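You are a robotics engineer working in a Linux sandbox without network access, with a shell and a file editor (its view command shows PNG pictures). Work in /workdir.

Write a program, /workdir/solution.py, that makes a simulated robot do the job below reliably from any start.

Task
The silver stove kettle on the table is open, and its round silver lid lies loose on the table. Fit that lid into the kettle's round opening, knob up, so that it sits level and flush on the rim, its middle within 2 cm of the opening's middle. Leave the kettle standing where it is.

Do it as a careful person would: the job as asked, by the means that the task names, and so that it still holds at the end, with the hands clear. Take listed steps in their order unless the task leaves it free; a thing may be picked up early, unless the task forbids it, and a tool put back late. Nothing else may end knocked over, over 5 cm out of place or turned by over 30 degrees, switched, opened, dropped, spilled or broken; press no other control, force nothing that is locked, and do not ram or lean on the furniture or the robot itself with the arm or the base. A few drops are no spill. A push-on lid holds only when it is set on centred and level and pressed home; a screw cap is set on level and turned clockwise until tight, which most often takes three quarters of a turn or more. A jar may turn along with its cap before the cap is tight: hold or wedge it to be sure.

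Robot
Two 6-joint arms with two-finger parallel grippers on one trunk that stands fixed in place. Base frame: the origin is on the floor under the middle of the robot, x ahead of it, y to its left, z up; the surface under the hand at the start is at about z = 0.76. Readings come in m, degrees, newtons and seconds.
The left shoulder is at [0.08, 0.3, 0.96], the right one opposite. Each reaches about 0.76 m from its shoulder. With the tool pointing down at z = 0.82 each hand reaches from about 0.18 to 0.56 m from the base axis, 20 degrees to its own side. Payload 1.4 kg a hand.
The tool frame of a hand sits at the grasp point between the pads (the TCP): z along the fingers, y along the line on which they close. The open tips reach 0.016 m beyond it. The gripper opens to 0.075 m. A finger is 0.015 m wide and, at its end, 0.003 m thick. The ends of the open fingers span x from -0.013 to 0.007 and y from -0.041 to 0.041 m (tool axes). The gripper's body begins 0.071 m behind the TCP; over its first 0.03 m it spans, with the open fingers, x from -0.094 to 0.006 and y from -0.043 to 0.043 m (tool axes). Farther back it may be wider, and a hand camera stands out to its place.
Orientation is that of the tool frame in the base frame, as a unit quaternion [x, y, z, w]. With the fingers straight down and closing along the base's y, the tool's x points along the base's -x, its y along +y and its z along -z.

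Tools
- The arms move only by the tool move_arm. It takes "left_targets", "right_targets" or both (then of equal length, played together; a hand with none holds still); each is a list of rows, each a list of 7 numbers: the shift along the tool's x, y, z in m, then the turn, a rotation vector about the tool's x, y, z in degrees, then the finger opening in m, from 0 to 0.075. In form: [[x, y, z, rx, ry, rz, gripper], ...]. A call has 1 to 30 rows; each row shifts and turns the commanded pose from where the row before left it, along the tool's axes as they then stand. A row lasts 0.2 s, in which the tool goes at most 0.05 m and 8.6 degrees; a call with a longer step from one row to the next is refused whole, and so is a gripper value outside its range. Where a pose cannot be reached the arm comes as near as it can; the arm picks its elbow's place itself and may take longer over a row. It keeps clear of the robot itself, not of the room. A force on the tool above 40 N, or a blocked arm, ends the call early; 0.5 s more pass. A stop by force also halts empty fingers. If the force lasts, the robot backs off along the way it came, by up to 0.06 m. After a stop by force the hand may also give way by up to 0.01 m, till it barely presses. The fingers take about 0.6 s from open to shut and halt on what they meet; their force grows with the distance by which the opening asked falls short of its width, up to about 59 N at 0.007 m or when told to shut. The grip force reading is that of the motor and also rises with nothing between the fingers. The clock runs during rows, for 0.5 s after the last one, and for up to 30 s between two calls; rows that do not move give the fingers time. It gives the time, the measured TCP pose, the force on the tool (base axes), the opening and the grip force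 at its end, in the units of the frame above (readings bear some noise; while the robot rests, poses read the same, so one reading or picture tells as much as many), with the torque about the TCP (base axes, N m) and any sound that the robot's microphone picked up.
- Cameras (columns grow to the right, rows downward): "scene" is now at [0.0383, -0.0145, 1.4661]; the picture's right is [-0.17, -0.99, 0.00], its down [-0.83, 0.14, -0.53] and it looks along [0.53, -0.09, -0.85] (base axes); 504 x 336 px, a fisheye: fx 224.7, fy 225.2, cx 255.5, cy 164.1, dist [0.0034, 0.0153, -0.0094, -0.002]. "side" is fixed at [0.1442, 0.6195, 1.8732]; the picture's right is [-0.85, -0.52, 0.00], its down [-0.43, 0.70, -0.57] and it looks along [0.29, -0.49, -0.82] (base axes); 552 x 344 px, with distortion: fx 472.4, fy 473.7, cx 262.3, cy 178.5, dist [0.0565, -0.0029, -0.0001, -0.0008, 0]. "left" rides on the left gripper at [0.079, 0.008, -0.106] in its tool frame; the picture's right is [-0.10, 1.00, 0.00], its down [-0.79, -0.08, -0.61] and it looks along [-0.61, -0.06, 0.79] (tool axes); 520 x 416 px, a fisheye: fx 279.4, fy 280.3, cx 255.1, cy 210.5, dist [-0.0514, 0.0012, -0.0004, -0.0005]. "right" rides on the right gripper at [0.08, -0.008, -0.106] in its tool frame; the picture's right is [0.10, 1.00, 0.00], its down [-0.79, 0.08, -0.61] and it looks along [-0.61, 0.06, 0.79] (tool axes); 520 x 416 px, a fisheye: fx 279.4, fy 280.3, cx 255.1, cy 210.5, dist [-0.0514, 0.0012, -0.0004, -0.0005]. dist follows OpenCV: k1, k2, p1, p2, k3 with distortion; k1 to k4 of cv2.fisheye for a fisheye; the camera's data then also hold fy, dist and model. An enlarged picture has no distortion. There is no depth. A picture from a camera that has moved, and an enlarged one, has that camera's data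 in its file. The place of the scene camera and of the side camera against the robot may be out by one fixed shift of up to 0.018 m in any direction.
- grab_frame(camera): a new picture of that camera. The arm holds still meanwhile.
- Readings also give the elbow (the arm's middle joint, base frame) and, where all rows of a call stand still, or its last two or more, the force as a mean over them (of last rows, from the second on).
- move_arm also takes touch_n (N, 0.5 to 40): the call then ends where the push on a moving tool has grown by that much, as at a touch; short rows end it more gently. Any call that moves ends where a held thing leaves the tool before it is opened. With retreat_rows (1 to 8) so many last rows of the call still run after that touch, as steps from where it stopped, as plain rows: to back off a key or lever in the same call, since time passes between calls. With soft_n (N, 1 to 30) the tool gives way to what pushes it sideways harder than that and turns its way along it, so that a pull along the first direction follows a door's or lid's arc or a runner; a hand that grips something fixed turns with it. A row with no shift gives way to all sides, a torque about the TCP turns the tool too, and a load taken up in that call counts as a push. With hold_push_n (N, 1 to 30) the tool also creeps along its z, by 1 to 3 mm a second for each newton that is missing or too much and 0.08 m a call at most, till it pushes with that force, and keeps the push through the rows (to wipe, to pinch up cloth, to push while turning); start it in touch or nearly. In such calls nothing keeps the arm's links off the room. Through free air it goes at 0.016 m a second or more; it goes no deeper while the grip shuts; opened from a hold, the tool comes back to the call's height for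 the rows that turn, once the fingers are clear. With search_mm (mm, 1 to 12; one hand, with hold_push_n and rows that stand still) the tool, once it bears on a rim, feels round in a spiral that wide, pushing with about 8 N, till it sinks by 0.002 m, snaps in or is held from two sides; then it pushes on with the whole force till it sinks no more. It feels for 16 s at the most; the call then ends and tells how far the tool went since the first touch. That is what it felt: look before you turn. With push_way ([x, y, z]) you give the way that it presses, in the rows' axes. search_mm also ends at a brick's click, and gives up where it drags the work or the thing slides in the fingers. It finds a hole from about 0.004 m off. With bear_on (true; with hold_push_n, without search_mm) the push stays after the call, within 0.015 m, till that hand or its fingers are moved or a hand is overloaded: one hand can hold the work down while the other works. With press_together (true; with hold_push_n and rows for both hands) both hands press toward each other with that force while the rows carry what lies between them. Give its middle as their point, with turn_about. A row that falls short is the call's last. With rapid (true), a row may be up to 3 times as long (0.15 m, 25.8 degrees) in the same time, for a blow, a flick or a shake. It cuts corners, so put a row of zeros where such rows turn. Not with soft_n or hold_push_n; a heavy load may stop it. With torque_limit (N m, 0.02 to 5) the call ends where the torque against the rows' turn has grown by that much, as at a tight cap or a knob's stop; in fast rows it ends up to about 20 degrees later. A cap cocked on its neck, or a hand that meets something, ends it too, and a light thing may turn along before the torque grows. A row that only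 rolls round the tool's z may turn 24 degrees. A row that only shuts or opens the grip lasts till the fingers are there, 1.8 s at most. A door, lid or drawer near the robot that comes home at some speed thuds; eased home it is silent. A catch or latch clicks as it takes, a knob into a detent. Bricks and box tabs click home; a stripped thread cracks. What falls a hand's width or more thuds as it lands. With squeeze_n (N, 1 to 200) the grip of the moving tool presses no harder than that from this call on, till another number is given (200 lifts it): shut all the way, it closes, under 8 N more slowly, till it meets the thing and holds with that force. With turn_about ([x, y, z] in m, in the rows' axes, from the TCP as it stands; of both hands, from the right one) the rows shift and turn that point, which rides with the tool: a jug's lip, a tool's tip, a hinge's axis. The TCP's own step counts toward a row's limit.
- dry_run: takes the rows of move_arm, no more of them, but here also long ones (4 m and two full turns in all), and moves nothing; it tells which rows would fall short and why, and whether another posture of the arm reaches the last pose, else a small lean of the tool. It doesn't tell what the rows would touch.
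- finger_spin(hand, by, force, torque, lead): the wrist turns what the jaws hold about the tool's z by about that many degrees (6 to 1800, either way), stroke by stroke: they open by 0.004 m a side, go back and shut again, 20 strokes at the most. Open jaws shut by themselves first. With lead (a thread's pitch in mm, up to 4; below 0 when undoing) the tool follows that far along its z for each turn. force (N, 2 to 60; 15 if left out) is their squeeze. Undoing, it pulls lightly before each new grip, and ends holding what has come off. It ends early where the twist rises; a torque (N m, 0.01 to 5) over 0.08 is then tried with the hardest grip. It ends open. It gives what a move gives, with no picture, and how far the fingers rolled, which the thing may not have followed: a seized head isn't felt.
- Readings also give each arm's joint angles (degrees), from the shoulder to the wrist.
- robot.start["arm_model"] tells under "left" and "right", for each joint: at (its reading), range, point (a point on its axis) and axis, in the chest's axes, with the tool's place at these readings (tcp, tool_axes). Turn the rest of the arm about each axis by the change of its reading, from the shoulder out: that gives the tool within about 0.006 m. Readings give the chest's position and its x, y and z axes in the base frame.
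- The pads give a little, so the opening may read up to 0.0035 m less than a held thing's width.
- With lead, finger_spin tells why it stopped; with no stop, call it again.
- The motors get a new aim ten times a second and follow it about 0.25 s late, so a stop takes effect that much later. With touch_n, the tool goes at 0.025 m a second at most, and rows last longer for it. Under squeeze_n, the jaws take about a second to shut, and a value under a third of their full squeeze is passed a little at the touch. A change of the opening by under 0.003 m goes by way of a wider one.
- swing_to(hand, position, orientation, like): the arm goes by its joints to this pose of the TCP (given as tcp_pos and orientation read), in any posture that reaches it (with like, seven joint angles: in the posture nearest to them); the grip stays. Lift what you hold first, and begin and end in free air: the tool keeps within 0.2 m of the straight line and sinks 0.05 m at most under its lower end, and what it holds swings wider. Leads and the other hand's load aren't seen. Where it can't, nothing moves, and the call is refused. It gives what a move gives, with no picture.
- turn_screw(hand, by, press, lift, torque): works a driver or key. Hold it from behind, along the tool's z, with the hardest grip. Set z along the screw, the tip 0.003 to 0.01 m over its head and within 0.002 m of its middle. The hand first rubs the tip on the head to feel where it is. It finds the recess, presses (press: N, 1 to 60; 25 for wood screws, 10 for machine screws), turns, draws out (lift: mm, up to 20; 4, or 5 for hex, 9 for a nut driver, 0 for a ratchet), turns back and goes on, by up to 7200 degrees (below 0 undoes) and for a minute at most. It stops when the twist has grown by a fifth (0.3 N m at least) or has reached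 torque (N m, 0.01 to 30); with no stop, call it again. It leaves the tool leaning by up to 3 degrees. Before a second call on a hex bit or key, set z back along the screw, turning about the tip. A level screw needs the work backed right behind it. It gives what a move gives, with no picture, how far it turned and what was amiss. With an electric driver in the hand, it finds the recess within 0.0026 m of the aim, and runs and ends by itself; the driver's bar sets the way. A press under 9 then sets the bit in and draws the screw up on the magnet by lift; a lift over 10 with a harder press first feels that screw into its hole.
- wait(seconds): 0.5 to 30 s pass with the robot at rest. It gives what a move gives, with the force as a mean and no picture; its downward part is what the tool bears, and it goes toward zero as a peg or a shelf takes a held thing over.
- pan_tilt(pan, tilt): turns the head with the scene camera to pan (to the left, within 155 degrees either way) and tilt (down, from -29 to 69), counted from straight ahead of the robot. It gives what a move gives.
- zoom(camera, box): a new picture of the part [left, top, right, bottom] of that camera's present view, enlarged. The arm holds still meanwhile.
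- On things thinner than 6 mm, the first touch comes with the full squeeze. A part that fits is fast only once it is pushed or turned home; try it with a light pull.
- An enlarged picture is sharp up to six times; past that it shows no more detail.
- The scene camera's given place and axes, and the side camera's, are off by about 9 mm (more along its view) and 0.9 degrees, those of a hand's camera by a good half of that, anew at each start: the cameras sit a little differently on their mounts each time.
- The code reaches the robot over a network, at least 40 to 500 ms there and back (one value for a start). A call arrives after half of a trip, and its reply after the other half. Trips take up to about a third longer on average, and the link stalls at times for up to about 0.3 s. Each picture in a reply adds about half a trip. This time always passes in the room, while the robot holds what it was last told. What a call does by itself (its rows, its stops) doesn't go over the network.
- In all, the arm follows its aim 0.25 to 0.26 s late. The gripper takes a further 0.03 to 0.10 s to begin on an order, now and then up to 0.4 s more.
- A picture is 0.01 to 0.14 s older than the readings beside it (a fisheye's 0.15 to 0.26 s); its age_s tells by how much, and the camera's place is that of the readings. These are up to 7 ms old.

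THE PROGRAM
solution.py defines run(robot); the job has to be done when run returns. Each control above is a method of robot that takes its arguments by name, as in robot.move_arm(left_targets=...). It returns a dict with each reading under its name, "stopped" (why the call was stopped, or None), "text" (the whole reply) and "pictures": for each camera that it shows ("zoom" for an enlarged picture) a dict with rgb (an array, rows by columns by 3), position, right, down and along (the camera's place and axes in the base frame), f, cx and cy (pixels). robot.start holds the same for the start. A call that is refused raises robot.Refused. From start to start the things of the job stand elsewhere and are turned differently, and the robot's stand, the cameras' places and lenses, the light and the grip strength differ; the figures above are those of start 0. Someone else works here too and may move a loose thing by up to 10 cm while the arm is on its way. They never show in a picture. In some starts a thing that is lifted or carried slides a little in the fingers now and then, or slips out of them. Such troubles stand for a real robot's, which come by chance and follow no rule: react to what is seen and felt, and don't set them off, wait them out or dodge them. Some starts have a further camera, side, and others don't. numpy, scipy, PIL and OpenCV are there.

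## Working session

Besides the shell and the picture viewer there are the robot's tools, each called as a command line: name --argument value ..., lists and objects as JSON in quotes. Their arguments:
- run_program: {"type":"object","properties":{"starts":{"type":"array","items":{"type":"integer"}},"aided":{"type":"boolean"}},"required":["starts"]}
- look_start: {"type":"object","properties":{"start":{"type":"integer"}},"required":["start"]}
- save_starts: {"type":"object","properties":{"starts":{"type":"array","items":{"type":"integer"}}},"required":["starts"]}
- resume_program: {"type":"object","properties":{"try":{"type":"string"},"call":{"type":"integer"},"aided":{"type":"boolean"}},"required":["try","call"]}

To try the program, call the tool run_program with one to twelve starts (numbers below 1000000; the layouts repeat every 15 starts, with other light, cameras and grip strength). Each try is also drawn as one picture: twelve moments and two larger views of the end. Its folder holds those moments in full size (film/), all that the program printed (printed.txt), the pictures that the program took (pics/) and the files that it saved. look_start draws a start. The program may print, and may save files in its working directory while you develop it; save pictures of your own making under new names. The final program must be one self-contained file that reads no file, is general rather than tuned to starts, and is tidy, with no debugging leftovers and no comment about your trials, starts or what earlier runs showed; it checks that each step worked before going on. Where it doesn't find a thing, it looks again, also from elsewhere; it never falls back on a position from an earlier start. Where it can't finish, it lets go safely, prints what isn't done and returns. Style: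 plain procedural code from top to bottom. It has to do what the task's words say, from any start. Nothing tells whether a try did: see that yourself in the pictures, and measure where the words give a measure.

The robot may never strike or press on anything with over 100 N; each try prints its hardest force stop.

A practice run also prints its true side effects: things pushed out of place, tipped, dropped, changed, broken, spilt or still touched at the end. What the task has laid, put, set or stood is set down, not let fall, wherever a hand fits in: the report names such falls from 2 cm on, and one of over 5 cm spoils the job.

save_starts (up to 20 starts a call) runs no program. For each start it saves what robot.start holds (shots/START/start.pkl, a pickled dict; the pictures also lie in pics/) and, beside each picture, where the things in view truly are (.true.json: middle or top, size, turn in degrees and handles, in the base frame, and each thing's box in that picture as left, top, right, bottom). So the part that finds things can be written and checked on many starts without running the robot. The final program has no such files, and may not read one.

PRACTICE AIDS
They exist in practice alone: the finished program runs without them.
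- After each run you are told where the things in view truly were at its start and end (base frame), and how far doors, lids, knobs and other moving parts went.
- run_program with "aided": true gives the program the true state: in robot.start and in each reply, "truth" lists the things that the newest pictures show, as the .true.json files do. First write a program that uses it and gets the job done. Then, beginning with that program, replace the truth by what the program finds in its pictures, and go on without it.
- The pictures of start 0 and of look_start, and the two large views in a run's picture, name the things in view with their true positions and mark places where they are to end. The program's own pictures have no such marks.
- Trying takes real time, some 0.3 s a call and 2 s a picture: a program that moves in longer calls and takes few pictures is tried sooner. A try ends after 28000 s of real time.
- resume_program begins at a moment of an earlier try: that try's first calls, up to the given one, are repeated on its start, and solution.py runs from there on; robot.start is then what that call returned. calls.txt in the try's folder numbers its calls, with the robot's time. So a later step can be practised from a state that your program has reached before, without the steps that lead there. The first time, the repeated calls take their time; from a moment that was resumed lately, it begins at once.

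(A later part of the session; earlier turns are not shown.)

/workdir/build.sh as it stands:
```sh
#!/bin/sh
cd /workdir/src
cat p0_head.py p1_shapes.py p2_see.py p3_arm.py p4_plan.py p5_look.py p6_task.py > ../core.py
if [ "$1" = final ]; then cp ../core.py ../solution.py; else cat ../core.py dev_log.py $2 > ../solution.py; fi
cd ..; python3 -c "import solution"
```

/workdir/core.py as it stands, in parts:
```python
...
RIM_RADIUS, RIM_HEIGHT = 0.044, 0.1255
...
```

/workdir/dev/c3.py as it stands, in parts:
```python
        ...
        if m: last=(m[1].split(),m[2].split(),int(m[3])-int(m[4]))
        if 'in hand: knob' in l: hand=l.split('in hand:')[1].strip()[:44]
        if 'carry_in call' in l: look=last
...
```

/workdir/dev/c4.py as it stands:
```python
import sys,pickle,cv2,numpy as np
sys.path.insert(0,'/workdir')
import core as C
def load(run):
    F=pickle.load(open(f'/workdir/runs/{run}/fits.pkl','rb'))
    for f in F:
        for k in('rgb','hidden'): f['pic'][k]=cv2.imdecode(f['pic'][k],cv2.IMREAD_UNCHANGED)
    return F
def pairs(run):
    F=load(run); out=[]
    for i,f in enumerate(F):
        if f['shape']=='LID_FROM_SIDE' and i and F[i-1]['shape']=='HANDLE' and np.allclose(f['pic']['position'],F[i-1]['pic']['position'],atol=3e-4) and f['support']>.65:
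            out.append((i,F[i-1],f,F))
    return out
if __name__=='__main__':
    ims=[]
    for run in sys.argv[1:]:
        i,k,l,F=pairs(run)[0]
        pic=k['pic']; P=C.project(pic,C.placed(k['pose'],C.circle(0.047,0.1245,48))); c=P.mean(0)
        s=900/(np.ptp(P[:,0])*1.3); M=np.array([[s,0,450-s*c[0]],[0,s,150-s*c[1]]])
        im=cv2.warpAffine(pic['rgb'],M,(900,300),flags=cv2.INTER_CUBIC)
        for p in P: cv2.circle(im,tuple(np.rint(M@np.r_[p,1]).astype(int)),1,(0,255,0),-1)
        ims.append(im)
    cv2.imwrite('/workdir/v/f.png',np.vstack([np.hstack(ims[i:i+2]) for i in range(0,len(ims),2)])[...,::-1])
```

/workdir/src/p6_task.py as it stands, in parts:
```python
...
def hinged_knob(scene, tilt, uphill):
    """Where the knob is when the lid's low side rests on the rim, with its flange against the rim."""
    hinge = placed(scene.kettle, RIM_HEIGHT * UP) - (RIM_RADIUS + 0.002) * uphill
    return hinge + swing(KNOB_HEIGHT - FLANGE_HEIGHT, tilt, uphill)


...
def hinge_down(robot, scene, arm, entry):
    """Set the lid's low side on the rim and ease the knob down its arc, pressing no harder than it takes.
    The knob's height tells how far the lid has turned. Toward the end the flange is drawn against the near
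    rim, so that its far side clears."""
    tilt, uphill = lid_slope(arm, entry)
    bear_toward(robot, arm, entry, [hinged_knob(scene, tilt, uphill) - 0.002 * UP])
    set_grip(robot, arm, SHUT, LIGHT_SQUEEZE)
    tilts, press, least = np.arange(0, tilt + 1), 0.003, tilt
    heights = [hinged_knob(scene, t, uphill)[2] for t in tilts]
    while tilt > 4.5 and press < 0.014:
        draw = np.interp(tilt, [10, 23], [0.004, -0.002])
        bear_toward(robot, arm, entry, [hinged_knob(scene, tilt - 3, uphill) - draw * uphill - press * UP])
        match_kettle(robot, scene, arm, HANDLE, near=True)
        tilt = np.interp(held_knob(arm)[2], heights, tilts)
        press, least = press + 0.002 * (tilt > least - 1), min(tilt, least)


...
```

```bash
cd /workdir; cat dev/c7.py; cat dev/c5.py | head -60; cat dev/brief.sh; ls -la /tmp/pairs.pkl
```

```text
from c5 import *
from c4 import load
D=data()
RIM=C.ring(0.0449,0.1241,0.0015,42,48,96)
S=C.join(C.HANDLE,RIM)
def scan(pic,kettle):
    grip=C.placed(kettle,0.205*C.UP); side=C.unit(np.cross(pic['pose'][0]-grip,C.UP))
    ang=np.arange(-5,5.01,0.125)
    R=C.turn(np.radians(ang)[:,None]*side); p=grip+R@(kettle[0]-grip); R=R@kettle[1]
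    _,_,px,way,w=C.outline(pic,RIM,p,R)
    u,v,shown=C.in_view(pic,px); g=C.gradients(pic,1.2)[v,u]
    rise=np.abs((g*way).sum(-1)); size=np.hypot(g[...,0],g[...,1])+1e-6
    clear=rise/np.hypot(size,0.05)*(rise/size)**6; w=w*shown
    return ang,p,R,(clear*w).sum(1)/np.maximum(w.sum(1),10),px[:,:,1].mean(1)
if __name__=='__main__':
  for run,i,k,l in D:
    ang,p,R,sc,row=scan(k['pic'],k['pose'])
    print(run.ljust(12),''.join(str(min(9,int(10*x))) for x in sc),'%.0f %.0f'%(row[0],row[-1]))
    F=load(run)
    j=max(n for n in range(i) if F[n]['shape']=='OPEN_KETTLE')+1
    ang,p,R,sc,row=scan(F[j]['pic'],F[j]['pose'])
    print('  before    ',''.join(str(min(9,int(10*x))) for x in sc))
import sys,glob,pickle,cv2,numpy as np,os
sys.path.insert(0,'/workdir'); sys.path.insert(0,'/workdir/dev')
import core as C
from c4 import pairs
np.set_printoptions(precision=1,suppress=True,linewidth=200)
def data():
    if os.path.exists('/tmp/pairs.pkl'): return pickle.load(open('/tmp/pairs.pkl','rb'))
    D=[]
    for d in sorted(glob.glob('/workdir/runs/023_*')+glob.glob('/workdir/runs/03[7-9]_*')+glob.glob('/workdir/runs/04*')):
        run=os.path.basename(d)
        for i,k,l,F in pairs(run):
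            T=l['truth']
            if T.get('stove kettle lid',{}).get('tilt',0)>24: D.append((run,i,k,l))
    pickle.dump(D,open('/tmp/pairs.pkl','wb')); return D
def error(k,l,kettle):
    # knob relative to the kettle's rim, true minus seen, in the hand's level frame
    lid=C.compose(k['pic']['pose'],C.compose(C.inverse(l['pic']['pose']),l['pose']))
    rel=C.standing(kettle)[1]@C.placed(C.inverse(kettle),C.knob_of(lid))
    T=l['truth']; true=np.array(T['stove kettle lid']['handles'][0])-np.r_[T['stove kettle']['handles'][0][:2],C.TABLE]
    f=C.unit(k['pic']['pose'][1][:,2]*[1,1,0]); F=np.array([f,np.cross(C.UP,f),C.UP])
    return 1000*F@(true-rel), T['stove kettle lid']['tilt']-C.angle_between(lid[1][:,2],kettle[1][:,2])
if __name__=='__main__':
    D=data(); E=[]
    RIM=C.ring(0.0449,0.1241,0.0015,42,48,96,weight=1.0)
    S=C.join(C.HANDLE,RIM)
    for run,i,k,l in D:
        e0=error(k,l,k['pose'])
        pose,s=C.locate(k['pic'],S,k['guess'],[0.012]*3+[3]*3,3000,0.003)
        e1=error(k,l,pose); E.append(np.r_[e0[0],e0[1],e1[0],e1[1]])
        print(run.ljust(12),i,e0[0],'%.1f'%e0[1],'|',e1[0],'%.1f'%e1[1],'%.2f'%s)
    E=np.array(E); print(E.mean(0),E.std(0))
#!/bin/sh
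grep -v "fit#\|entry \|  drive " $1/log.txt | sed 's/offset \[[^]]*\]//' | cut -c1-200
-rw-r--r-- 1 agent agent 41166283 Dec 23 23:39 /tmp/pairs.pkl
```

```bash
cd /workdir; cp -r src src_v3; python3 - <<'E'
import re
s=open('src/p6_task.py').read()
s=s.replace("(RIM_RADIUS + 0.002) * uphill","(RIM_RADIUS + 0.003) * uphill").replace("[0.004, -0.002]","[0.003, -0.001]")
open('src/p6_task.py','w').write(s)
E
./build.sh; cd dev; python3 c7.py; cat c4.py
```

```text
023_start0   222333333332333221223444445555566777766543111110000000000000001001111111111110111 181 187
  before     655555555444444443332222211111222222223334444556777777765432221111000000000000000
023_start1   444445544433322222223333455577778899988654322110000000000000000000000000000000000 179 186
  before     777777777666555555455444466777888888887654332222211110100000000000000000000000000
023_start10  555555555566655544432211223334455666667888888764332211110000000000000000000000000 190 196
  before     000011111111111111111111122234432111110000000000000000000000000000000000000000000
023_start11  545555444566667776666665433311222222333444556666665432211111110000000000000000000 177 184
  before     000000000011111111111112222223345567777888888877777766666666677777765543210000000
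023_start12  555544333333333333444444445566777766654322111110000000000000000000000000000000000 197 204
  before     433444444444332222233334433444556677888765433222111111111001000000000000000000000
023_start13  434443322221112223445567778888888777654322111100000000000000000000000000000000000 204 211
  before     112223334444433333222334565666778888788887765433222111000000000000000000000000000
023_start14  666677777766655554444456677887878777653221110000000000000000000000000000000000000 214 219
  before     777777777777777665555456677888887777653322211110000000000000000000000000000000000
023_start17  666665555444332212233344445556788888887643222111100000000000000000000000000000000 180 186
  before     777776655566666666678888888887543221111000000000000000000000000000000000000000000
023_start6   677778777778888888777778888888776433211111100000000000000000000000000000000000000 181 186
  before     666666666555555566666655544322211111000000000000000000000000000000000000000000000
023_start7   444443333333344433344556666666566654332111111111100000000000000000000000000000000 184 190
  before     111111122222223334455667788888888766532110000000000000000000000000000000000000000
023_start8   667777777777666665656677887787775332111110000000000000000000000000000000000000000 197 202
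  before     444333222223344566666677888888887754322111100000000000000000000000000000000000000
023_start9   333344455667778888888888888888888877654221100000000000000000000000000000000000000 196 200
  before     888889888887777665656666888999999877643221100000000000000000000000000000000000000
037_start6   223333445566677777777777777777788776432110000000000000000000000000000000000000000 181 186
  before     222222223334455666676665553322111111000000000000000000000000000000000000000000000
038_start8   767777788887766655444444545467777777777664432211101000000000000000000000000000000 189 194
  before     112222223334445566677777787877878888776654332211111100000000000000000000000000000
039_start14  222222221112222344555678888788776643222110000000000000000000000000000000000000000 203 210
  before     888888877777665555555566667788888888766532221100000000000000000000000000000000000
040_start17  222223333333332212223334445667788888887643221111100000000000000000000000000000000 179 185
  before     233445677788888888888887776432111000000000000000000000000000000000000000000000000
041_start8   656666555544456666666777777777664322221111100000000000000000000000000000000000000 200 206
  before     788888888888777667677776667778888877765333221111000000000000000000000000000000000
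042_start6   555555544433344444444556555555554444433222223344455567877666554322222221111111000 193 198
  before     222222211111112222333333333333333333331122233334445667888888776443221111111000000
042_start6   223334455667777788888777777877777643322111000000000000000000000000000000000000000 177 182
  before     777666666656666666655543322211111100000000000000000000000000000000000000000000000
import sys,pickle,cv2,numpy as np
sys.path.insert(0,'/workdir')
import core as C
def load(run):
    F=pickle.load(open(f'/workdir/runs/{run}/fits.pkl','rb'))
    for f in F:
        for k in('rgb','hidden'): f['pic'][k]=cv2.imdecode(f['pic'][k],cv2.IMREAD_UNCHANGED)
    return F
def pairs(run):
    F=load(run); out=[]
    for i,f in enumerate(F):
        if f['shape']=='LID_FROM_SIDE' and i and F[i-1]['shape']=='HANDLE' and np.allclose(f['pic']['position'],F[i-1]['pic']['position'],atol=3e-4) and f['support']>.65:
            out.append((i,F[i-1],f,F))
    return out
if __name__=='__main__':
    ims=[]
    for run in sys.argv[1:]:
        i,k,l,F=pairs(run)[0]
        pic=k['pic']; P=C.project(pic,C.placed(k['pose'],C.circle(0.047,0.1245,48))); c=P.mean(0)
        s=900/(np.ptp(P[:,0])*1.3); M=np.array([[s,0,450-s*c[0]],[0,s,150-s*c[1]]])
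        im=cv2.warpAffine(pic['rgb'],M,(900,300),flags=cv2.INTER_CUBIC)
        for p in P: cv2.circle(im,tuple(np.rint(M@np.r_[p,1]).astype(int)),1,(0,255,0),-1)
        ims.append(im)
    cv2.imwrite('/workdir/v/f.png',np.vstack([np.hstack(ims[i:i+2]) for i in range(0,len(ims),2)])[...,::-1])
```

run_program --starts '[20,21,22,23,24,25,26,27,28,29,30,31]'

```text
start 20: the program ran to its end; ended at 145 s after 81 calls; force stops 0; side effects: none; picture: runs/043_start20/film.png
truly, at the start (base frame, m): stove kettle lid middle [0.464, -0.192, 0.778], turned -101.0 degrees; stove kettle middle [0.483, 0.089, 0.872], turned -110.0 degrees; teapot lid middle [0.721, -0.19, 0.78], turned 90.0 degrees
truly, at the end (base frame, m): stove kettle lid middle [0.476, 0.073, 0.897], turned -74.0 degrees; stove kettle middle [0.483, 0.089, 0.872], turned -110.0 degrees
Done: the lid sits flush on the kettle.

start 21: the program ran to its end; ended at 138 s after 83 calls; force stops 0; side effects: none; picture: runs/043_start21/film.png
truly, at the start (base frame, m): stove kettle lid middle [0.589, -0.074, 0.778], turned 168.0 degrees; stove kettle middle [0.503, 0.262, 0.872], turned 108.0 degrees; teapot lid middle [0.74, -0.031, 0.78], turned 90.0 degrees
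truly, at the end (base frame, m): stove kettle lid middle [0.497, 0.278, 0.897], turned -137.0 degrees; stove kettle middle [0.503, 0.262, 0.872], turned 108.0 degrees
Done: the lid sits flush on the kettle.

start 22: the program ran to its end; ended at 132 s after 73 calls; force stops 0; side effects: none; picture: runs/043_start22/film.png
truly, at the start (base frame, m): stove kettle lid middle [0.462, 0.064, 0.778], turned -87.0 degrees; stove kettle middle [0.46, 0.28, 0.872], turned 81.0 degrees
truly, at the end (base frame, m): stove kettle lid middle [0.463, 0.296, 0.897], turned -151.0 degrees; stove kettle middle [0.461, 0.28, 0.872], turned 81.0 degrees
Done: the lid sits flush on the kettle.

start 23: the program ran to its end; ended at 131 s after 81 calls; force stops 0; side effects: none; picture: runs/043_start23/film.png
truly, at the start (base frame, m): stove kettle lid middle [0.415, 0.027, 0.778], turned -87.0 degrees; stove kettle middle [0.559, 0.211, 0.872], turned -173.0 degrees; teapot lid middle [0.69, -0.021, 0.78], turned 90.0 degrees
truly, at the end (base frame, m): stove kettle lid middle [0.542, 0.208, 0.897], turned -51.0 degrees; stove kettle middle [0.559, 0.211, 0.872], turned -173.0 degrees
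Done: the lid sits flush on the kettle.

start 24: the program ran to its end; ended at 123 s after 74 calls; force stops 0; side effects: none; picture: runs/043_start24/film.png
truly, at the start (base frame, m): stove kettle lid middle [0.503, -0.072, 0.778], turned 41.0 degrees; stove kettle middle [0.527, 0.219, 0.872], turned 65.0 degrees; teapot lid middle [0.74, -0.107, 0.78], turned 90.0 degrees
truly, at the end (base frame, m): stove kettle lid middle [0.533, 0.235, 0.897], turned 55.0 degrees; stove kettle middle [0.527, 0.219, 0.872], turned 66.0 degrees
Done: the lid sits flush on the kettle.

start 25: the program ran to its end; ended at 149 s after 84 calls; force stops 0; side effects: none; picture: runs/043_start25/film.png
truly, at the start (base frame, m): stove kettle lid middle [0.442, -0.105, 0.778], turned 11.0 degrees; stove kettle middle [0.454, 0.176, 0.872], turned 86.0 degrees; teapot lid middle [0.697, -0.14, 0.78], turned 90.0 degrees
truly, at the end (base frame, m): stove kettle lid middle [0.454, 0.194, 0.897], turned -21.0 degrees; stove kettle middle [0.454, 0.177, 0.872], turned 86.0 degrees
Done: the lid sits flush on the kettle.

start 26: the program ran to its end; ended at 145 s after 86 calls; force stops 0; side effects: none; picture: runs/043_start26/film.png
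truly, at the start (base frame, m): stove kettle lid middle [0.506, 0.077, 0.778], turned 86.0 degrees; stove kettle middle [0.588, 0.283, 0.872], turned -175.0 degrees; teapot lid middle [0.64, 0.004, 0.78], turned 90.0 degrees
truly, at the end (base frame, m): stove kettle lid middle [0.571, 0.283, 0.897], turned 43.0 degrees; stove kettle middle [0.587, 0.283, 0.872], turned -175.0 degrees
Done: the lid sits flush on the kettle.

start 27: the program ran to its end; ended at 130 s after 84 calls; force stops 0; side effects: none; picture: runs/043_start27/film.png
truly, at the start (base frame, m): stove kettle lid middle [0.365, -0.18, 0.778], turned 114.0 degrees; stove kettle middle [0.581, 0.111, 0.872], turned 161.0 degrees; teapot lid middle [0.568, -0.19, 0.78], turned 90.0 degrees
truly, at the end (base frame, m): stove kettle lid middle [0.565, 0.115, 0.897], turned 120.0 degrees; stove kettle middle [0.581, 0.111, 0.872], turned 161.0 degrees; teapot lid middle [0.568, -0.19, 0.78], turned 90.0 degrees
Done: the lid sits flush on the kettle.

start 28: the program ran to its end; ended at 178 s after 90 calls; force stops 0; side effects: none; picture: runs/043_start28/film.png
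truly, at the start (base frame, m): stove kettle lid middle [0.513, -0.02, 0.778], turned 46.0 degrees; stove kettle middle [0.518, 0.276, 0.872], turned 175.0 degrees
truly, at the end (base frame, m): stove kettle lid middle [0.5, 0.276, 0.897], turned 93.0 degrees; stove kettle middle [0.517, 0.276, 0.872], turned 175.0 degrees
Done: the lid sits flush on the kettle.

start 29: the program ran to its end; ended at 153 s after 89 calls; force stops 0; side effects: none; picture: runs/043_start29/film.png
truly, at the start (base frame, m): stove kettle lid middle [0.444, -0.003, 0.778], turned 142.0 degrees; stove kettle middle [0.605, 0.189, 0.872], turned 175.0 degrees; teapot lid middle [0.64, -0.1, 0.78], turned 90.0 degrees
truly, at the end (base frame, m): stove kettle lid middle [0.589, 0.19, 0.897], turned 95.0 degrees; stove kettle middle [0.605, 0.189, 0.872], turned 175.0 degrees
Done: the lid sits flush on the kettle.

start 30: the program ran to its end; ended at 124 s after 69 calls; force stops 0; side effects: none; picture: runs/043_start30/film.png
truly, at the start (base frame, m): stove kettle lid middle [0.558, -0.102, 0.778], turned -11.0 degrees; stove kettle middle [0.62, 0.188, 0.872], turned -9.0 degrees; teapot lid middle [0.74, -0.091, 0.78], turned 90.0 degrees
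truly, at the end (base frame, m): stove kettle lid middle [0.634, 0.185, 0.897], turned -49.0 degrees; stove kettle middle [0.618, 0.187, 0.872], turned -8.0 degrees
Done: the lid sits flush on the kettle.

start 31: the program ran to its end; ended at 188 s after 89 calls; force stops 0; side effects: none; picture: runs/043_start31/film.png
truly, at the start (base frame, m): stove kettle lid middle [0.399, -0.033, 0.778], turned 42.0 degrees; stove kettle middle [0.53, 0.203, 0.872], turned -32.0 degrees; teapot lid middle [0.64, -0.077, 0.78], turned 90.0 degrees
truly, at the end (base frame, m): stove kettle lid middle [0.544, 0.193, 0.897], turned 65.0 degrees; stove kettle middle [0.53, 0.203, 0.872], turned -32.0 degrees
Done: the lid sits flush on the kettle.
```

```bash
cd /workdir; for r in runs/043_*; do echo == $r; grep -h "on kettle\|Setback\|!!" $r/log.txt | cut -c1-150; done; cat runs/043_start20/printed.txt | tail -5; ls runs/043_start20
```

```text
== runs/043_start20
138.7  on kettle: seat [ 0.  -0.4  0.9] tilt 0.3 flush True knob seen [ -0.3  -0.1 152.4] true None
== runs/043_start21
132.4  on kettle: seat [0.3 0.1 0.5] tilt 0.8 flush True knob seen [ -0.3  -0.3 152. ] true None
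== runs/043_start22
126.9  on kettle: seat [ 0.2 -0.3  0.7] tilt 0.5 flush True knob seen [  0.2   0.4 152.2] true None
== runs/043_start23
122.3  on kettle: seat [0.7 1.  0.5] tilt 0.3 flush True knob seen [ -0.7  -1.3 152. ] true None
== runs/043_start24
118.2  on kettle: seat [0.6 1.1 0.6] tilt 0.7 flush True knob seen [ -0.7   0.6 152.1] true None
== runs/043_start25
137.2  on kettle: seat [ 0.1 -1.   0.8] tilt 0.9 flush True knob seen [  0.6   0.3 152.3] true None
== runs/043_start26
139.0  on kettle: seat [0.5 0.2 0.9] tilt 0.4 flush True knob seen [ -0.   -0.1 152.4] true None
== runs/043_start27
123.5  on kettle: seat [-0.3  0.2  0.4] tilt 1.2 flush True knob seen [  0.1  -0.7 151.9] true None
== runs/043_start28
167.2  on kettle: seat [-0.2  0.6 -0.2] tilt 2.2 flush True knob seen [ -0.2   0.2 151.2] true None
== runs/043_start29
147.0  on kettle: seat [-0.3  1.2  1. ] tilt 0.8 flush True knob seen [  0.5  -1.  152.5] true None
== runs/043_start30
118.0  on kettle: seat [-0.1 -1.2  1.1] tilt 2.4 flush True knob seen [ -0.1  -0.2 152.6] true None
== runs/043_start31
177.4  on kettle: seat [0.3 0.1 0.1] tilt 0.6 flush True knob seen [  0.2   0.1 151.6] true None
Done: the lid sits flush on the kettle.
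calls.txt
film
film.png
fits.pkl
log.txt
pics
printed.txt
solution.py
states.pkl
```

View /workdir/runs/043_start31/film.png

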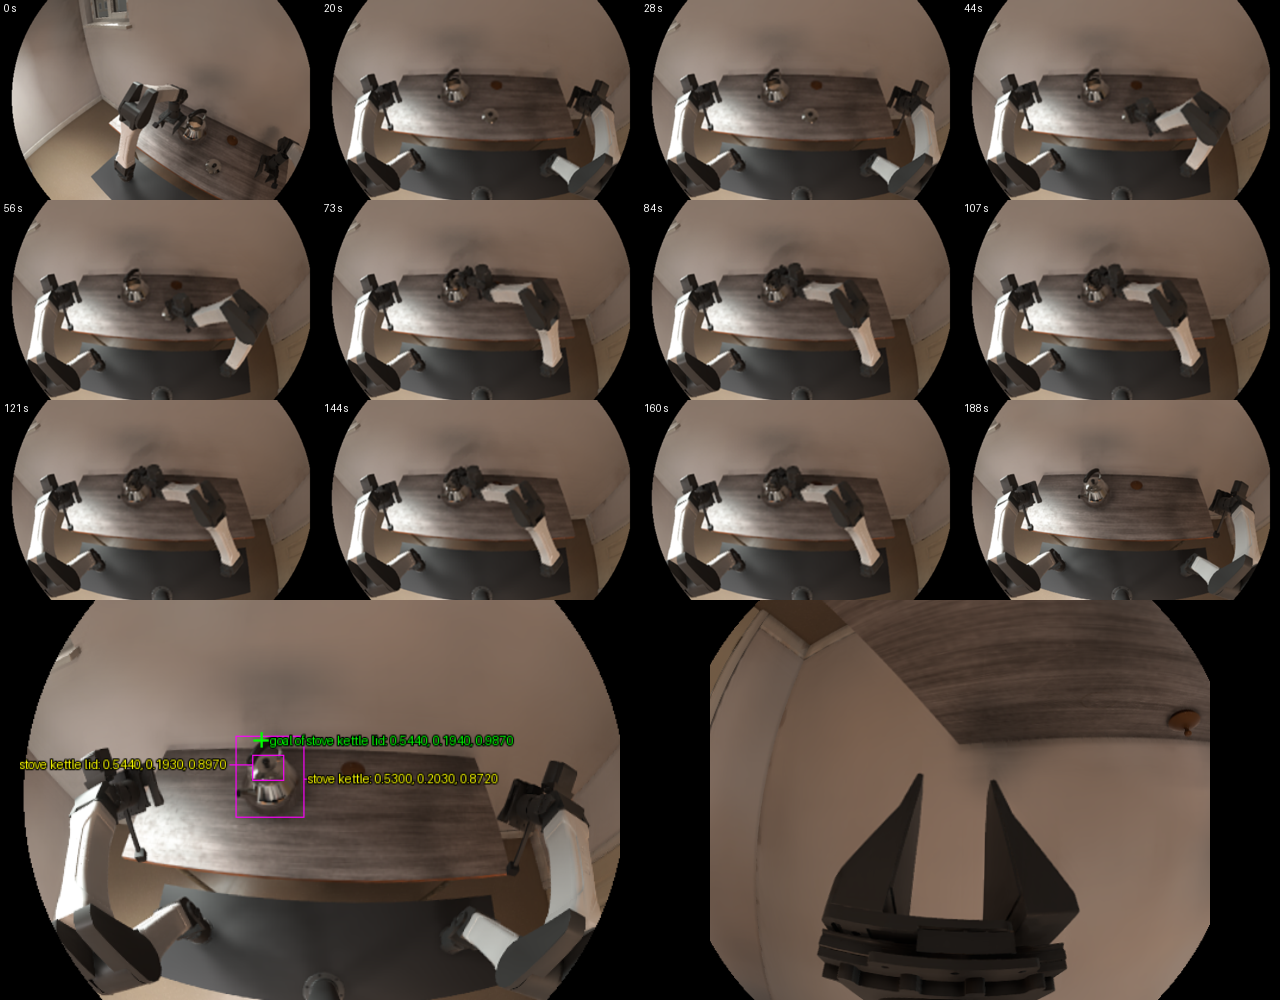

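```bash
cd /workdir; for r in runs/043_*; do echo "== $r $(grep -h 'on table' $r/log.txt | sed 's/.*moved \([0-9]*\).*/\1/' | tr '\n' ' ')"; grep -h "in hand" $r/log.txt | cut -c1-90| tr '\n' '|' | sed 's/ in hand: knob//g; s/  */ /g'; echo; sed -n '/hinge_down/,/let_go/p' $r/log.txt | grep "kettle:" | sed 's/.*knob believed//' | tr '\n' ' ' | sed 's/  */ /g'; echo;  done
```

```text
== runs/043_start20 32 3 3 
 52.9 [0.8 0. 3.8] pitch 37.1 roll 0.6 w 0.0219| 61.3 [0.7 0.1 3.9] pitch 37.1 roll 0.6 w 0.0219| 74.2 [0.7 0. 4.5] pitch 36.9 roll 0.4 w 0.0219|
 [-18.1 -0.8 167.4] [-15. -0.6 165.2] [-12.9 -0.8 163.7] [-11.9 0.1 162.3] [-10.5 0.7 161.1] [-10.1 0.3 160.5] [ -8.6 0.7 159.1] [ -7.8 0.5 158.2] [ -7.4 0.8 157.7] [ -6.2 0.7 156.4] [ -5.9 0.7 155.8] [ -5. 0.7 154.6] 
== runs/043_start21 18 4 3 3 
 58.2 [ 2.7 -0.3 5.6] pitch 37.7 roll 0.0 w 0.0219| 64.0 [ 2.7 -0.3 5.7] pitch 37.4 roll 0.0 w 0.0219| 75.6 [ 2.7 -0.3 6.3] pitch 37.0 roll -0.2 w 0.0219|
 [-17.9 -3. 168.3] [-16.3 -0.5 166. ] [-13.2 -0.6 163.8] [-11.8 0.1 162.2] [-11.2 0.2 161.5] [-10.1 0.6 160.4] [ -9.7 0.4 159.9] [ -8.9 0.7 159. ] [ -8.3 0.8 158.4] [ -7.1 1. 156.9] [ -5.7 0.7 155.4] [ -5.2 0.7 154.7] 
== runs/043_start22 30 4 1 
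 57.3 [0. 0. 2.3] pitch 37.4 roll 0.4 w 0.022| 67.7 [0.1 0. 2.3] pitch 37.6 roll 0.5 w 0.022| 81.0 [0. 0.1 2.7] pitch 37.2 roll 0.3 w 0.022|
 [-19.4 2.2 166. ] [-12.9 1.2 162.9] [-11.8 0.7 159.8] [ -9.3 0.9 157.2] [ -5.5 -0.1 156.4] [ -7.2 0.6 154.7] [ -4.3 0.5 154.2] 
== runs/043_start23 29 3 3 
 44.8 [ 0.7 -0.1 5.5] pitch 36.9 roll -0.4 w 0.0221| 50.5 [ 0.7 -0.1 5.4] pitch 36.9 roll -0.0 w 0.0221| 61.3 [ 0.6 -0.1 5.7] pitch 36.8 roll -0.1 w 0.0221|
 [-21.1 -2.1 169.1] [-19.1 -2.5 168.1] [-17. -1.1 166. ] [-13.9 -1.3 164.4] [-12.4 -1.4 162.2] [-10.5 -0.8 160.5] [-10.3 -0.6 160.2] [ -9.3 -0.3 158.5] [ -8.6 -1.3 158. ] [ -7.7 -0.4 156.6] [ -6.6 0.2 155.7] [ -5.6 -0.2 154.2] 
== runs/043_start24 40 5 1 
 47.5 [ 0.7 -0.2 3.2] pitch 37.6 roll 0.2 w 0.0221| 55.8 [ 0.7 -0.2 3.3] pitch 37.7 roll 0.3 w 0.0221| 65.7 [ 0.6 -0.2 4. ] pitch 37.3 roll 0.2 w 0.0221|
 [-18.7 2.1 168.3] [-16.5 1.6 166.3] [-14.4 1. 164.5] [-12.3 0.8 162.9] [-11.1 1.2 162.5] [-10.4 1.1 161.9] [ -9.4 0.6 160.2] [ -8.6 0.4 159.1] [ -8.5 0.3 159. ] [ -7.7 0.2 157.9] [ -7.1 0.1 157.1] [ -5.1 0.2 154.4] 
== runs/043_start25 38 2 1 
 45.5 [ 1.7 -0.1 3.4] pitch 37.2 roll 0.5 w 0.0219| 53.4 [ 1.8 -0. 3.4] pitch 37.1 roll 0.8 w 0.0219| 65.4 [ 1.9 -0. 3.5] pitch 36.6 roll 0.8 w 0.0219|
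 [-19.1 1.9 168.4] [-17. 1.3 165.3] [-12.4 0.4 163.9] [-12. 1. 162.4] [-10.4 -0.1 160.7] [-11.4 0.3 159.5] [ -9. 0.5 160. ] [ -8.8 0.9 158.7] [ -8.3 0.6 158. ] [ -7.9 0.6 157.6] [ -7.8 0.8 157.5] [ -6.9 0.5 156.3] [ -6.5 -0.1 155.4] [ -6.7 0.7 155.8] [ -6.6 0.7 155.6] [ -5.4 0.5 153.7] 
== runs/043_start26 49 1 1 2 
 50.7 [-2.5 -0.2 6.2] pitch 37.5 roll 0.0 w 0.0218| 59.8 [-2.5 -0.2 6.2] pitch 37.6 roll 0.5 w 0.0218| 77.5 [-2.6 -0.2 6.8] pitch 37.3 roll 0.5 w 0.0218|
 [-21.9 -0.1 169.2] [-19.5 -0.6 167.6] [-16.5 -0.3 165.8] [-14.5 -1.2 165.2] [-13.7 -1.1 164.6] [-13.3 -0.3 163.3] [-10.8 -0.3 160.8] [-10.2 -0.4 160.1] [-10.1 -0.3 160. ] [ -6. 0. 162.9] [ -9.6 -0.9 160.1] [ -9.4 1. 157.9] [ -5.5 1.7 160.3] [ -4.6 1.9 159.6] [ -2.3 1.9 160. ] 
== runs/043_start27 29 2 1 
 42.1 [-0.3 -0. 2.9] pitch 37.7 roll -0.4 w 0.022| 46.5 [-0.1 -0. 2.6] pitch 37.5 roll 0.1 w 0.022| 57.2 [-0.3 -0. 3.5] pitch 37.2 roll 0.5 w 0.022|
 [-21.2 -1.6 169.5] [-18.8 -2.1 167.8] [-16.1 -1.4 165.6] [-13.1 -1.4 163.3] [-11.3 -1.1 161.5] [-10.5 -0.8 160.7] [ -9.5 -0.7 159.7] [ -9.3 -0.6 159.4] [ -9. -0.4 159. ] [ -8.2 -0.3 157.9] [ -7.1 -0.6 156.8] [ -6.5 -0.3 156. ] [ -6. -0.2 155.4] [ -4.6 -0.1 153.6] 
== runs/043_start28 45 2 1 2 
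 59.8 [-0. 0.3 3.3] pitch 37.0 roll -0.7 w 0.0222| 64.7 [-0. 0.3 3.7] pitch 36.8 roll -0.7 w 0.0222| 79.7 [-0.1 0.3 3.8] pitch 36.5 roll -1.0 w 0.0222|
 [-19.2 -1.9 168.2] [-17.8 -2.1 166.2] [-14. -2. 164.3] [-12.8 -2.5 163.6] [-12.4 -2.3 163.1] [-12.3 -2.1 161.4] [-10.8 -1.7 161.5] [-10.5 -1.1 159.7] [ -9.4 -1.3 158.4] [ -9. -1.4 158. ] [ -7.8 -2. 156.6] [ -7. -2.5 155.2] [ -6.8 -2.4 154.4] 
== runs/043_start29 43 5 2 
 46.4 [ 0.8 -0.1 3. ] pitch 37.8 roll 0.4 w 0.022| 57.5 [0.6 0. 3.2] pitch 38.0 roll 0.4 w 0.022| 68.5 [ 0.7 -0.1 3.4] pitch 37.6 roll 0.4 w 0.022|
 [-19.3 -0.4 168.9] [-17.8 -1.3 167.7] [-16.9 -0.5 167. ] [-12.9 -0.4 163.7] [-11.9 -1.9 165.1] [-10.6 -1. 162.2] [-10.8 -1.4 162. ] [ -6.5 -1.2 156.4] [ -5.9 -0.4 156.7] [ -5.1 -0.8 155.3] [ -2.5 0. 154.3] 
== runs/043_start30 50 4 3 2 
 52.5 [-0.1 -0.1 2.3] pitch 37.5 roll 0.1 w 0.022| 63.0 [-0.2 -0.1 2.5] pitch 37.9 roll 0.3 w 0.022| 73.9 [-0.1 -0.2 2.8] pitch 37.6 roll 0.4 w 0.022|
 [-17.7 0.3 167.3] [-15. 0.1 164.3] [-11.1 0.9 163.8] [-11.5 0.5 161.5] [ -9.4 0.3 160.1] [ -6.7 -0.3 157.1] [ -6.4 -0.5 156.9] [ -5.7 -0.6 156.3] [ -5.1 -0.7 155.5] [ -3.9 -0.8 154.1] 
== runs/043_start31 40 2 1 
 56.3 [ 0.5 -0.1 2. ] pitch 36.7 roll -1.1 w 0.022| 61.1 [ 0.3 -0.1 2. ] pitch 37.0 roll -1.2 w 0.022| 76.3 [ 0.2 -0.1 2.6] pitch 36.7 roll -1.1 w 0.022|
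 [-18.5 -3.7 168.3] [-16.2 -4.4 166.8] [-14.6 -4. 165.4] [-13. -4. 164.2] [-11.8 -4. 163.4] [-11.3 -3.9 162.6] [-11. -3.7 162.2] [-10.8 -3.3 161.7] [-10. -2.9 160.8] [ -9.6 -2.5 160.1] [ -9. -2.2 159.1] [ -8.3 -2.1 158.3] [ -7.4 -2. 157.5] [ -7.3 -1.6 156.8] [ -7.3 -1.2 156.7] [ -5.9 -1.4 155. ] [ -4.6 -1.3 153.8] 
```

```bash
cd /workdir; cat dev/mkresume.py; cat src/x4.py; for r in runs/043_*; do grep -h "fit#" $r/log.txt; done | awk '{print $5, $6}' | sort -k1,1 -k2,2n | awk '{a[$1]=a[$1]" "$2; n[$1]++} END{for(k in a){split(a[k],b," "); s=""; for(i=1;i<=12&&i<=n[k];i++) s=s" "b[i]; print k,n[k],s, "... max", b[n[k]]}}'
```

```text
"""mkresume.py extra.py try:call ... : solution.py that resumes with the pickled state of that call; extra.py defines resume(robot,*state)"""
import sys, pickle, zlib, base64, subprocess, numpy as np
sys.path.insert(0,'/workdir')
subprocess.run(['/workdir/build.sh'])
import core as C
states=[]
for a in sys.argv[2:]:
    run,call=a.split(':')
    S=pickle.load(open(f'/workdir/runs/{run}/states.pkl','rb'))
    if not call.isdigit(): call=[k for k,v in S.items() if v[0]==call][-1]
    name,blob=S[int(call)]; args=pickle.loads(blob); scene=args[0]
    for arm in scene.arms.values(): arm.lens=dict(arm.lens,rgb=np.zeros_like(arm.lens['rgb']))
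    key=np.r_[[C.pose_for(arm,arm.q)[0] for arm in scene.arms.values()]].ravel()
    states.append((key,args)); print(run,call,name)
blob=base64.b64encode(zlib.compress(pickle.dumps(states),9)).decode()
open('/workdir/solution.py','a').write('\n'+open(sys.argv[1]).read()+f'''
def _run(robot):
    import zlib, base64
    st = _pk.loads(zlib.decompress(base64.b64decode("{blob}")))
    key = np.r_[robot.start["left_tcp_pos"], robot.start["right_tcp_pos"]]
    args = min(st, key=lambda s: np.linalg.norm(s[0] - key))[1]
    _S["scene"] = args[0]
    resume(robot, *args)
''')
def resume(robot, scene, arm, entry, lid):
    try:
        take_lid_off(robot, scene, arm, entry, lid)
        put_down(robot, scene, arm)
    except Setback as t: print("Setback", t)
    for _ in range(4):
        try:
            fit_lid(robot, scene); print("done"); break
        except Setback as t: print("Setback", t)
    for arm in scene.arms.values(): withdraw(robot, scene, arm)
LID_FROM_ABOVE 24  0.66 0.69 0.71 0.79 0.80 0.82 0.83 0.85 0.85 0.87 0.87 0.88 ... max 0.95
KETTLE_FROM_ABOVE 36  0.47 0.49 0.51 0.56 0.56 0.58 0.58 0.58 0.59 0.59 0.59 0.60 ... max 0.79
LID_FROM_SIDE 76  0.59 0.61 0.64 0.64 0.66 0.66 0.67 0.67 0.68 0.68 0.68 0.68 ... max 0.87
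HANDLE 216  0.64 0.66 0.67 0.67 0.67 0.67 0.67 0.68 0.68 0.70 0.70 0.70 ... max 0.93
OPEN_KETTLE 24  0.68 0.69 0.72 0.72 0.73 0.74 0.77 0.78 0.78 0.78 0.80 0.82 ... max 0.88
fingers 12  0.85 0.86 0.86 0.88 0.89 0.89 0.89 0.89 0.89 0.89 0.90 0.90 ... max 0.90
SMALL_LID 12  0.49 0.51 0.51 0.51 0.54 0.54 0.55 0.56 0.59 0.65 0.65 0.68 ... max 0.68
LID_TOP 24  0.62 0.64 0.69 0.71 0.73 0.73 0.74 0.74 0.75 0.75 0.75 0.75 ... max 0.82
```

```bash
cd /workdir; sed -n '/hinge_down/,$p' runs/043_start26/log.txt | cut -c1-170 | head -70; cat dev/vf.py
```

```text
 83.0 hinge_down call 46
 85.5    drive l 1 miss [-0.2 -1.5  4.6] F [1.7, 1.1, -0.8]
 87.2  grip (0.0, 2) 0.0225 5.4 None
 89.4    drive l 1 miss [-0.5 -1.2  3.4] F [3.6, 3.3, -1.8]
 89.4    fit#20 call 50 HANDLE 0.74 [-0.4 -1.8 -0.3] [ 0.2  0.1 -0. ]
 89.4  kettle: offset [-0.2  1.6 -2.5  0.1 -1.2 -1.2] knob believed [-21.9  -0.1 169.2]
 92.5    drive l 1 miss [-1.2 -0.8  3.2] F [3.8, 3.0, -1.2]
 92.5    fit#21 call 52 HANDLE 0.74 [-0.3  0.6  0.3] [0.3 0.2 0.1]
 92.5  kettle: offset [-0.1  1.8 -2.5  0.2 -1.5 -1.5] knob believed [-19.5  -0.6 167.6]
 94.8    drive l 1 miss [-0.9 -0.6  3.1] F [5.0, 3.4, -1.7]
 94.8    fit#22 call 54 HANDLE 0.74 [-0.2  0.7  0.3] [0.2 0.1 0.1]
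 94.8  kettle: offset [-0.1  1.9 -2.5  0.1 -1.8 -1.5] knob believed [-16.5  -0.3 165.8]
 97.2    drive l 1 miss [-0.9 -1.3  4. ] F [3.6, 4.6, -2.2]
 97.2    fit#23 call 56 HANDLE 0.74 [0.2 0.5 0. ] [ 0.2 -0.  -0. ]
 97.2  kettle: offset [-0.   2.  -2.5  0.  -1.9 -1.5] knob believed [-14.5  -1.2 165.2]
 99.9    drive l 1 miss [-0.8 -1.3  3.4] F [1.1, 0.7, 0.0]
 99.9    fit#24 call 58 HANDLE 0.73 [-0.5  0.7 -0.6] [ 0.1  0.2 -0.1]
 99.9  kettle: offset [-0.   1.9 -2.3 -0.3 -2.1 -1.3] knob believed [-13.7  -1.1 164.6]
102.3    drive l 1 miss [-0.5 -0.9  3.6] F [0.1, 1.1, -0.1]
102.3    fit#25 call 60 HANDLE 0.74 [0.  0.3 0.2] [ 0.2 -0.1  0.1]
102.3  kettle: offset [-0.   2.  -2.5 -0.2 -2.2 -1.3] knob believed [-13.3  -0.3 163.3]
104.6    drive l 1 miss [ 0.7 -0.3  2.4] F [-1.0, 0.3, -0.1]
104.6    fit#26 call 62 HANDLE 0.74 [-0.6  1.2  0.1] [ 0.2  0.2 -0.1]
104.6  kettle: offset [ 0.   2.1 -2.3 -0.8 -2.5 -1.1] knob believed [-10.8  -0.3 160.8]
106.8    drive l 1 miss [ 0.7 -0.3  4.3] F [-2.0, -2.2, 0.8]
106.8    fit#27 call 64 HANDLE 0.74 [0.1 0.6 0.1] [ 0.2  0.  -0. ]
106.8  kettle: offset [ 0.1  2.1 -2.1 -1.  -2.8 -1. ] knob believed [-10.2  -0.4 160.1]
109.1    drive l 1 miss [ 0.3 -0.3  4.8] F [-3.6, -3.0, 0.3]
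109.1    fit#28 call 66 HANDLE 0.73 [ 0.1  0.7 -0.1] [ 0.1 -0.  -0. ]
109.1  kettle: offset [ 0.1  2.1 -2.1 -1.1 -2.9 -0.9] knob believed [-10.1  -0.3 160. ]
111.9    drive l 1 miss [ 0.4 -0.9  7.2] F [-0.6, -1.1, 1.4]
111.9    fit#29 call 68 HANDLE 0.74 [-1.5  3.9 -2.6] [ 0.1 -0.2  0.2]
111.9  kettle: offset [-0.3  2.2 -2.7 -1.4 -2.9  0.1] knob believed [ -6.    0.  162.9]
114.9    drive l 1 miss [3.4 1.2 8. ] F [-1.1, -2.8, 0.5]
114.9    fit#30 call 70 HANDLE 0.75 [ 2.2 -0.2  2. ] [ 0.1  0.1 -0.1]
114.9  kettle: offset [-0.2  2.  -1.9 -1.5 -3.  -0.4] knob believed [ -9.6  -0.9 160.1]
117.8    drive l 1 miss [1.3 0.6 9. ] F [2.3, 0.6, 1.3]
117.8    fit#31 call 72 HANDLE 0.74 [-0.3  0.3  0.3] [ 0.1  0.  -0.1]
117.8  kettle: offset [-0.1  2.1 -1.9 -1.7 -3.2 -0.2] knob believed [ -9.4   1.  157.9]
121.0    drive l 1 miss [ 1.8 -0.  11. ] F [-1.9, -2.2, 1.3]
121.0    fit#32 call 74 HANDLE 0.74 [-2.   1.4 -2.4] [ 0.  -0.1  0. ]
121.0  kettle: offset [-0.4  2.2 -2.5 -1.9 -3.1  0.5] knob believed [ -5.5   1.7 160.3]
124.5    drive l 1 miss [ 4.   2.7 11.7] F [-0.3, -1.5, 1.1]
124.5    fit#33 call 76 HANDLE 0.75 [ 0.8  2.3 -0.5] [ 0.  -0.3  0.2]
124.5  kettle: offset [-0.6  2.2 -2.6 -1.8 -3.1  0.9] knob believed [ -4.6   1.9 159.6]
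128.1    drive l 1 miss [ 6.1  1.3 13.8] F [3.7, -0.3, 1.2]
128.1    fit#34 call 78 HANDLE 0.72 [-1.3  1.6 -1.5] [-0.  -0.   0.1]
128.1  kettle: offset [-0.8  2.2 -3.1 -1.8 -3.   1.3] knob believed [ -2.3   1.9 160. ]
128.1 let_go call 78
132.2  grip (0.035, 2) 0.0346 0.1 None
133.7    drive l 1 miss [ 1.1 -0.6  2.5] F [0.1, 0.6, 1.0]
135.1    drive l 1 miss [ 0.3 -0.8  1.9] F [-4.5, -4.5, 0.8]
136.7    drive l 1 miss [-0.1 -1.5  2.3] F [3.9, 3.8, -0.4]
139.0    drive l 1 miss [ 1.3 -0.1  3.3] F [3.2, 3.7, -0.1]
139.0    fit#35 call 85 HANDLE 0.83 [10.4 -3.8  9.5] [-0.2 -0.9 -0.8]
139.0  kettle: offset [-0.2  1.5 -1.  -1.7 -2.4  0.4]
139.0    fit#36 call 85 LID_TOP 0.75 [-0.6 -0.2  0.9] [-0.   0.4 -0. ]
139.0    fit#37 call 85 LID_TOP 0.73 [ 0.1 -1.3  1.2] [-3.7 -1.9 -0. ]
139.0  on kettle: seat [0.5 0.2 0.9] tilt 0.4 flush True knob seen [ -0.   -0.1 152.4] true None
144.8    drive l 1 miss [-0.7  0.3 -1. ] F [3.3, 0.5, 3.4]
144.8 Done: the lid sits flush on the kettle.
import sys, pickle, numpy as np, cv2
sys.path.insert(0,'/workdir')
import core as C
np.set_printoptions(linewidth=200, suppress=True, precision=1)
def load(run):
    F=pickle.load(open(f'/workdir/runs/{run}/fits.pkl','rb'))
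    for f in F:
        for k in ('rgb','hidden'):
            f['pic'][k]=cv2.imdecode(f['pic'][k],cv2.IMREAD_UNCHANGED)
    return F
def shape_of(f): return getattr(C,f['shape']) if f['shape']!='fingers' else C.finger_shape(0.075)
def draw(pic, shape, pose, scale=1.5, img=None, col=(0,255,0), gain=True):
    if img is None:
        img=pic['rgb'][...,::-1].astype(np.float32)
        if gain: img=255*(img/255)**0.75
        img[pic['hidden']>0]=img[pic['hidden']>0]*[1,0.85,1]
        img=cv2.resize(img.astype(np.uint8),None,fx=scale,fy=scale,interpolation=cv2.INTER_CUBIC)
    if shape is not None:
        _,_,px,way,w=C.outline(pic,shape,*pose)
        for p in px[w>0]:
            cv2.circle(img,tuple(np.rint(((p+0.5)*scale-0.5)*4).astype(int).tolist()),4,col,-1,cv2.LINE_AA,2)
    return img
def sheet(imgs,cols,path):
    h=max(i.shape[0] for i in imgs); w=max(i.shape[1] for i in imgs)
    rows=-(-len(imgs)//cols); S=np.zeros((rows*h,cols*w,3),np.uint8)
    for k,i in enumerate(imgs): S[k//cols*h:k//cols*h+i.shape[0],k%cols*w:k%cols*w+i.shape[1]]=i
    cv2.imwrite(path,S)
if __name__=='__main__':
    imgs=[]; cache={}
    for a in sys.argv[3:]:
        run,ids=a.split(':')
        F=cache.setdefault(run,load(run))
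        for i in ids.split(','):
            f=F[int(i)]; im=draw(f['pic'],shape_of(f),f['pose'],float(sys.argv[2]))
            cv2.putText(im,f"{run}#{i} {f['support']:.2f}",(5,15),0,0.5,(0,0,255),1); imgs.append(im)
    sheet(imgs,int(sys.argv[1]),'/workdir/v/f.png')
```

```bash
cd /workdir; python3 dev/vf.py 3 0.9 043_start26:20,24,28,29,31,32,33,34,36
```

```text
(no output)
```

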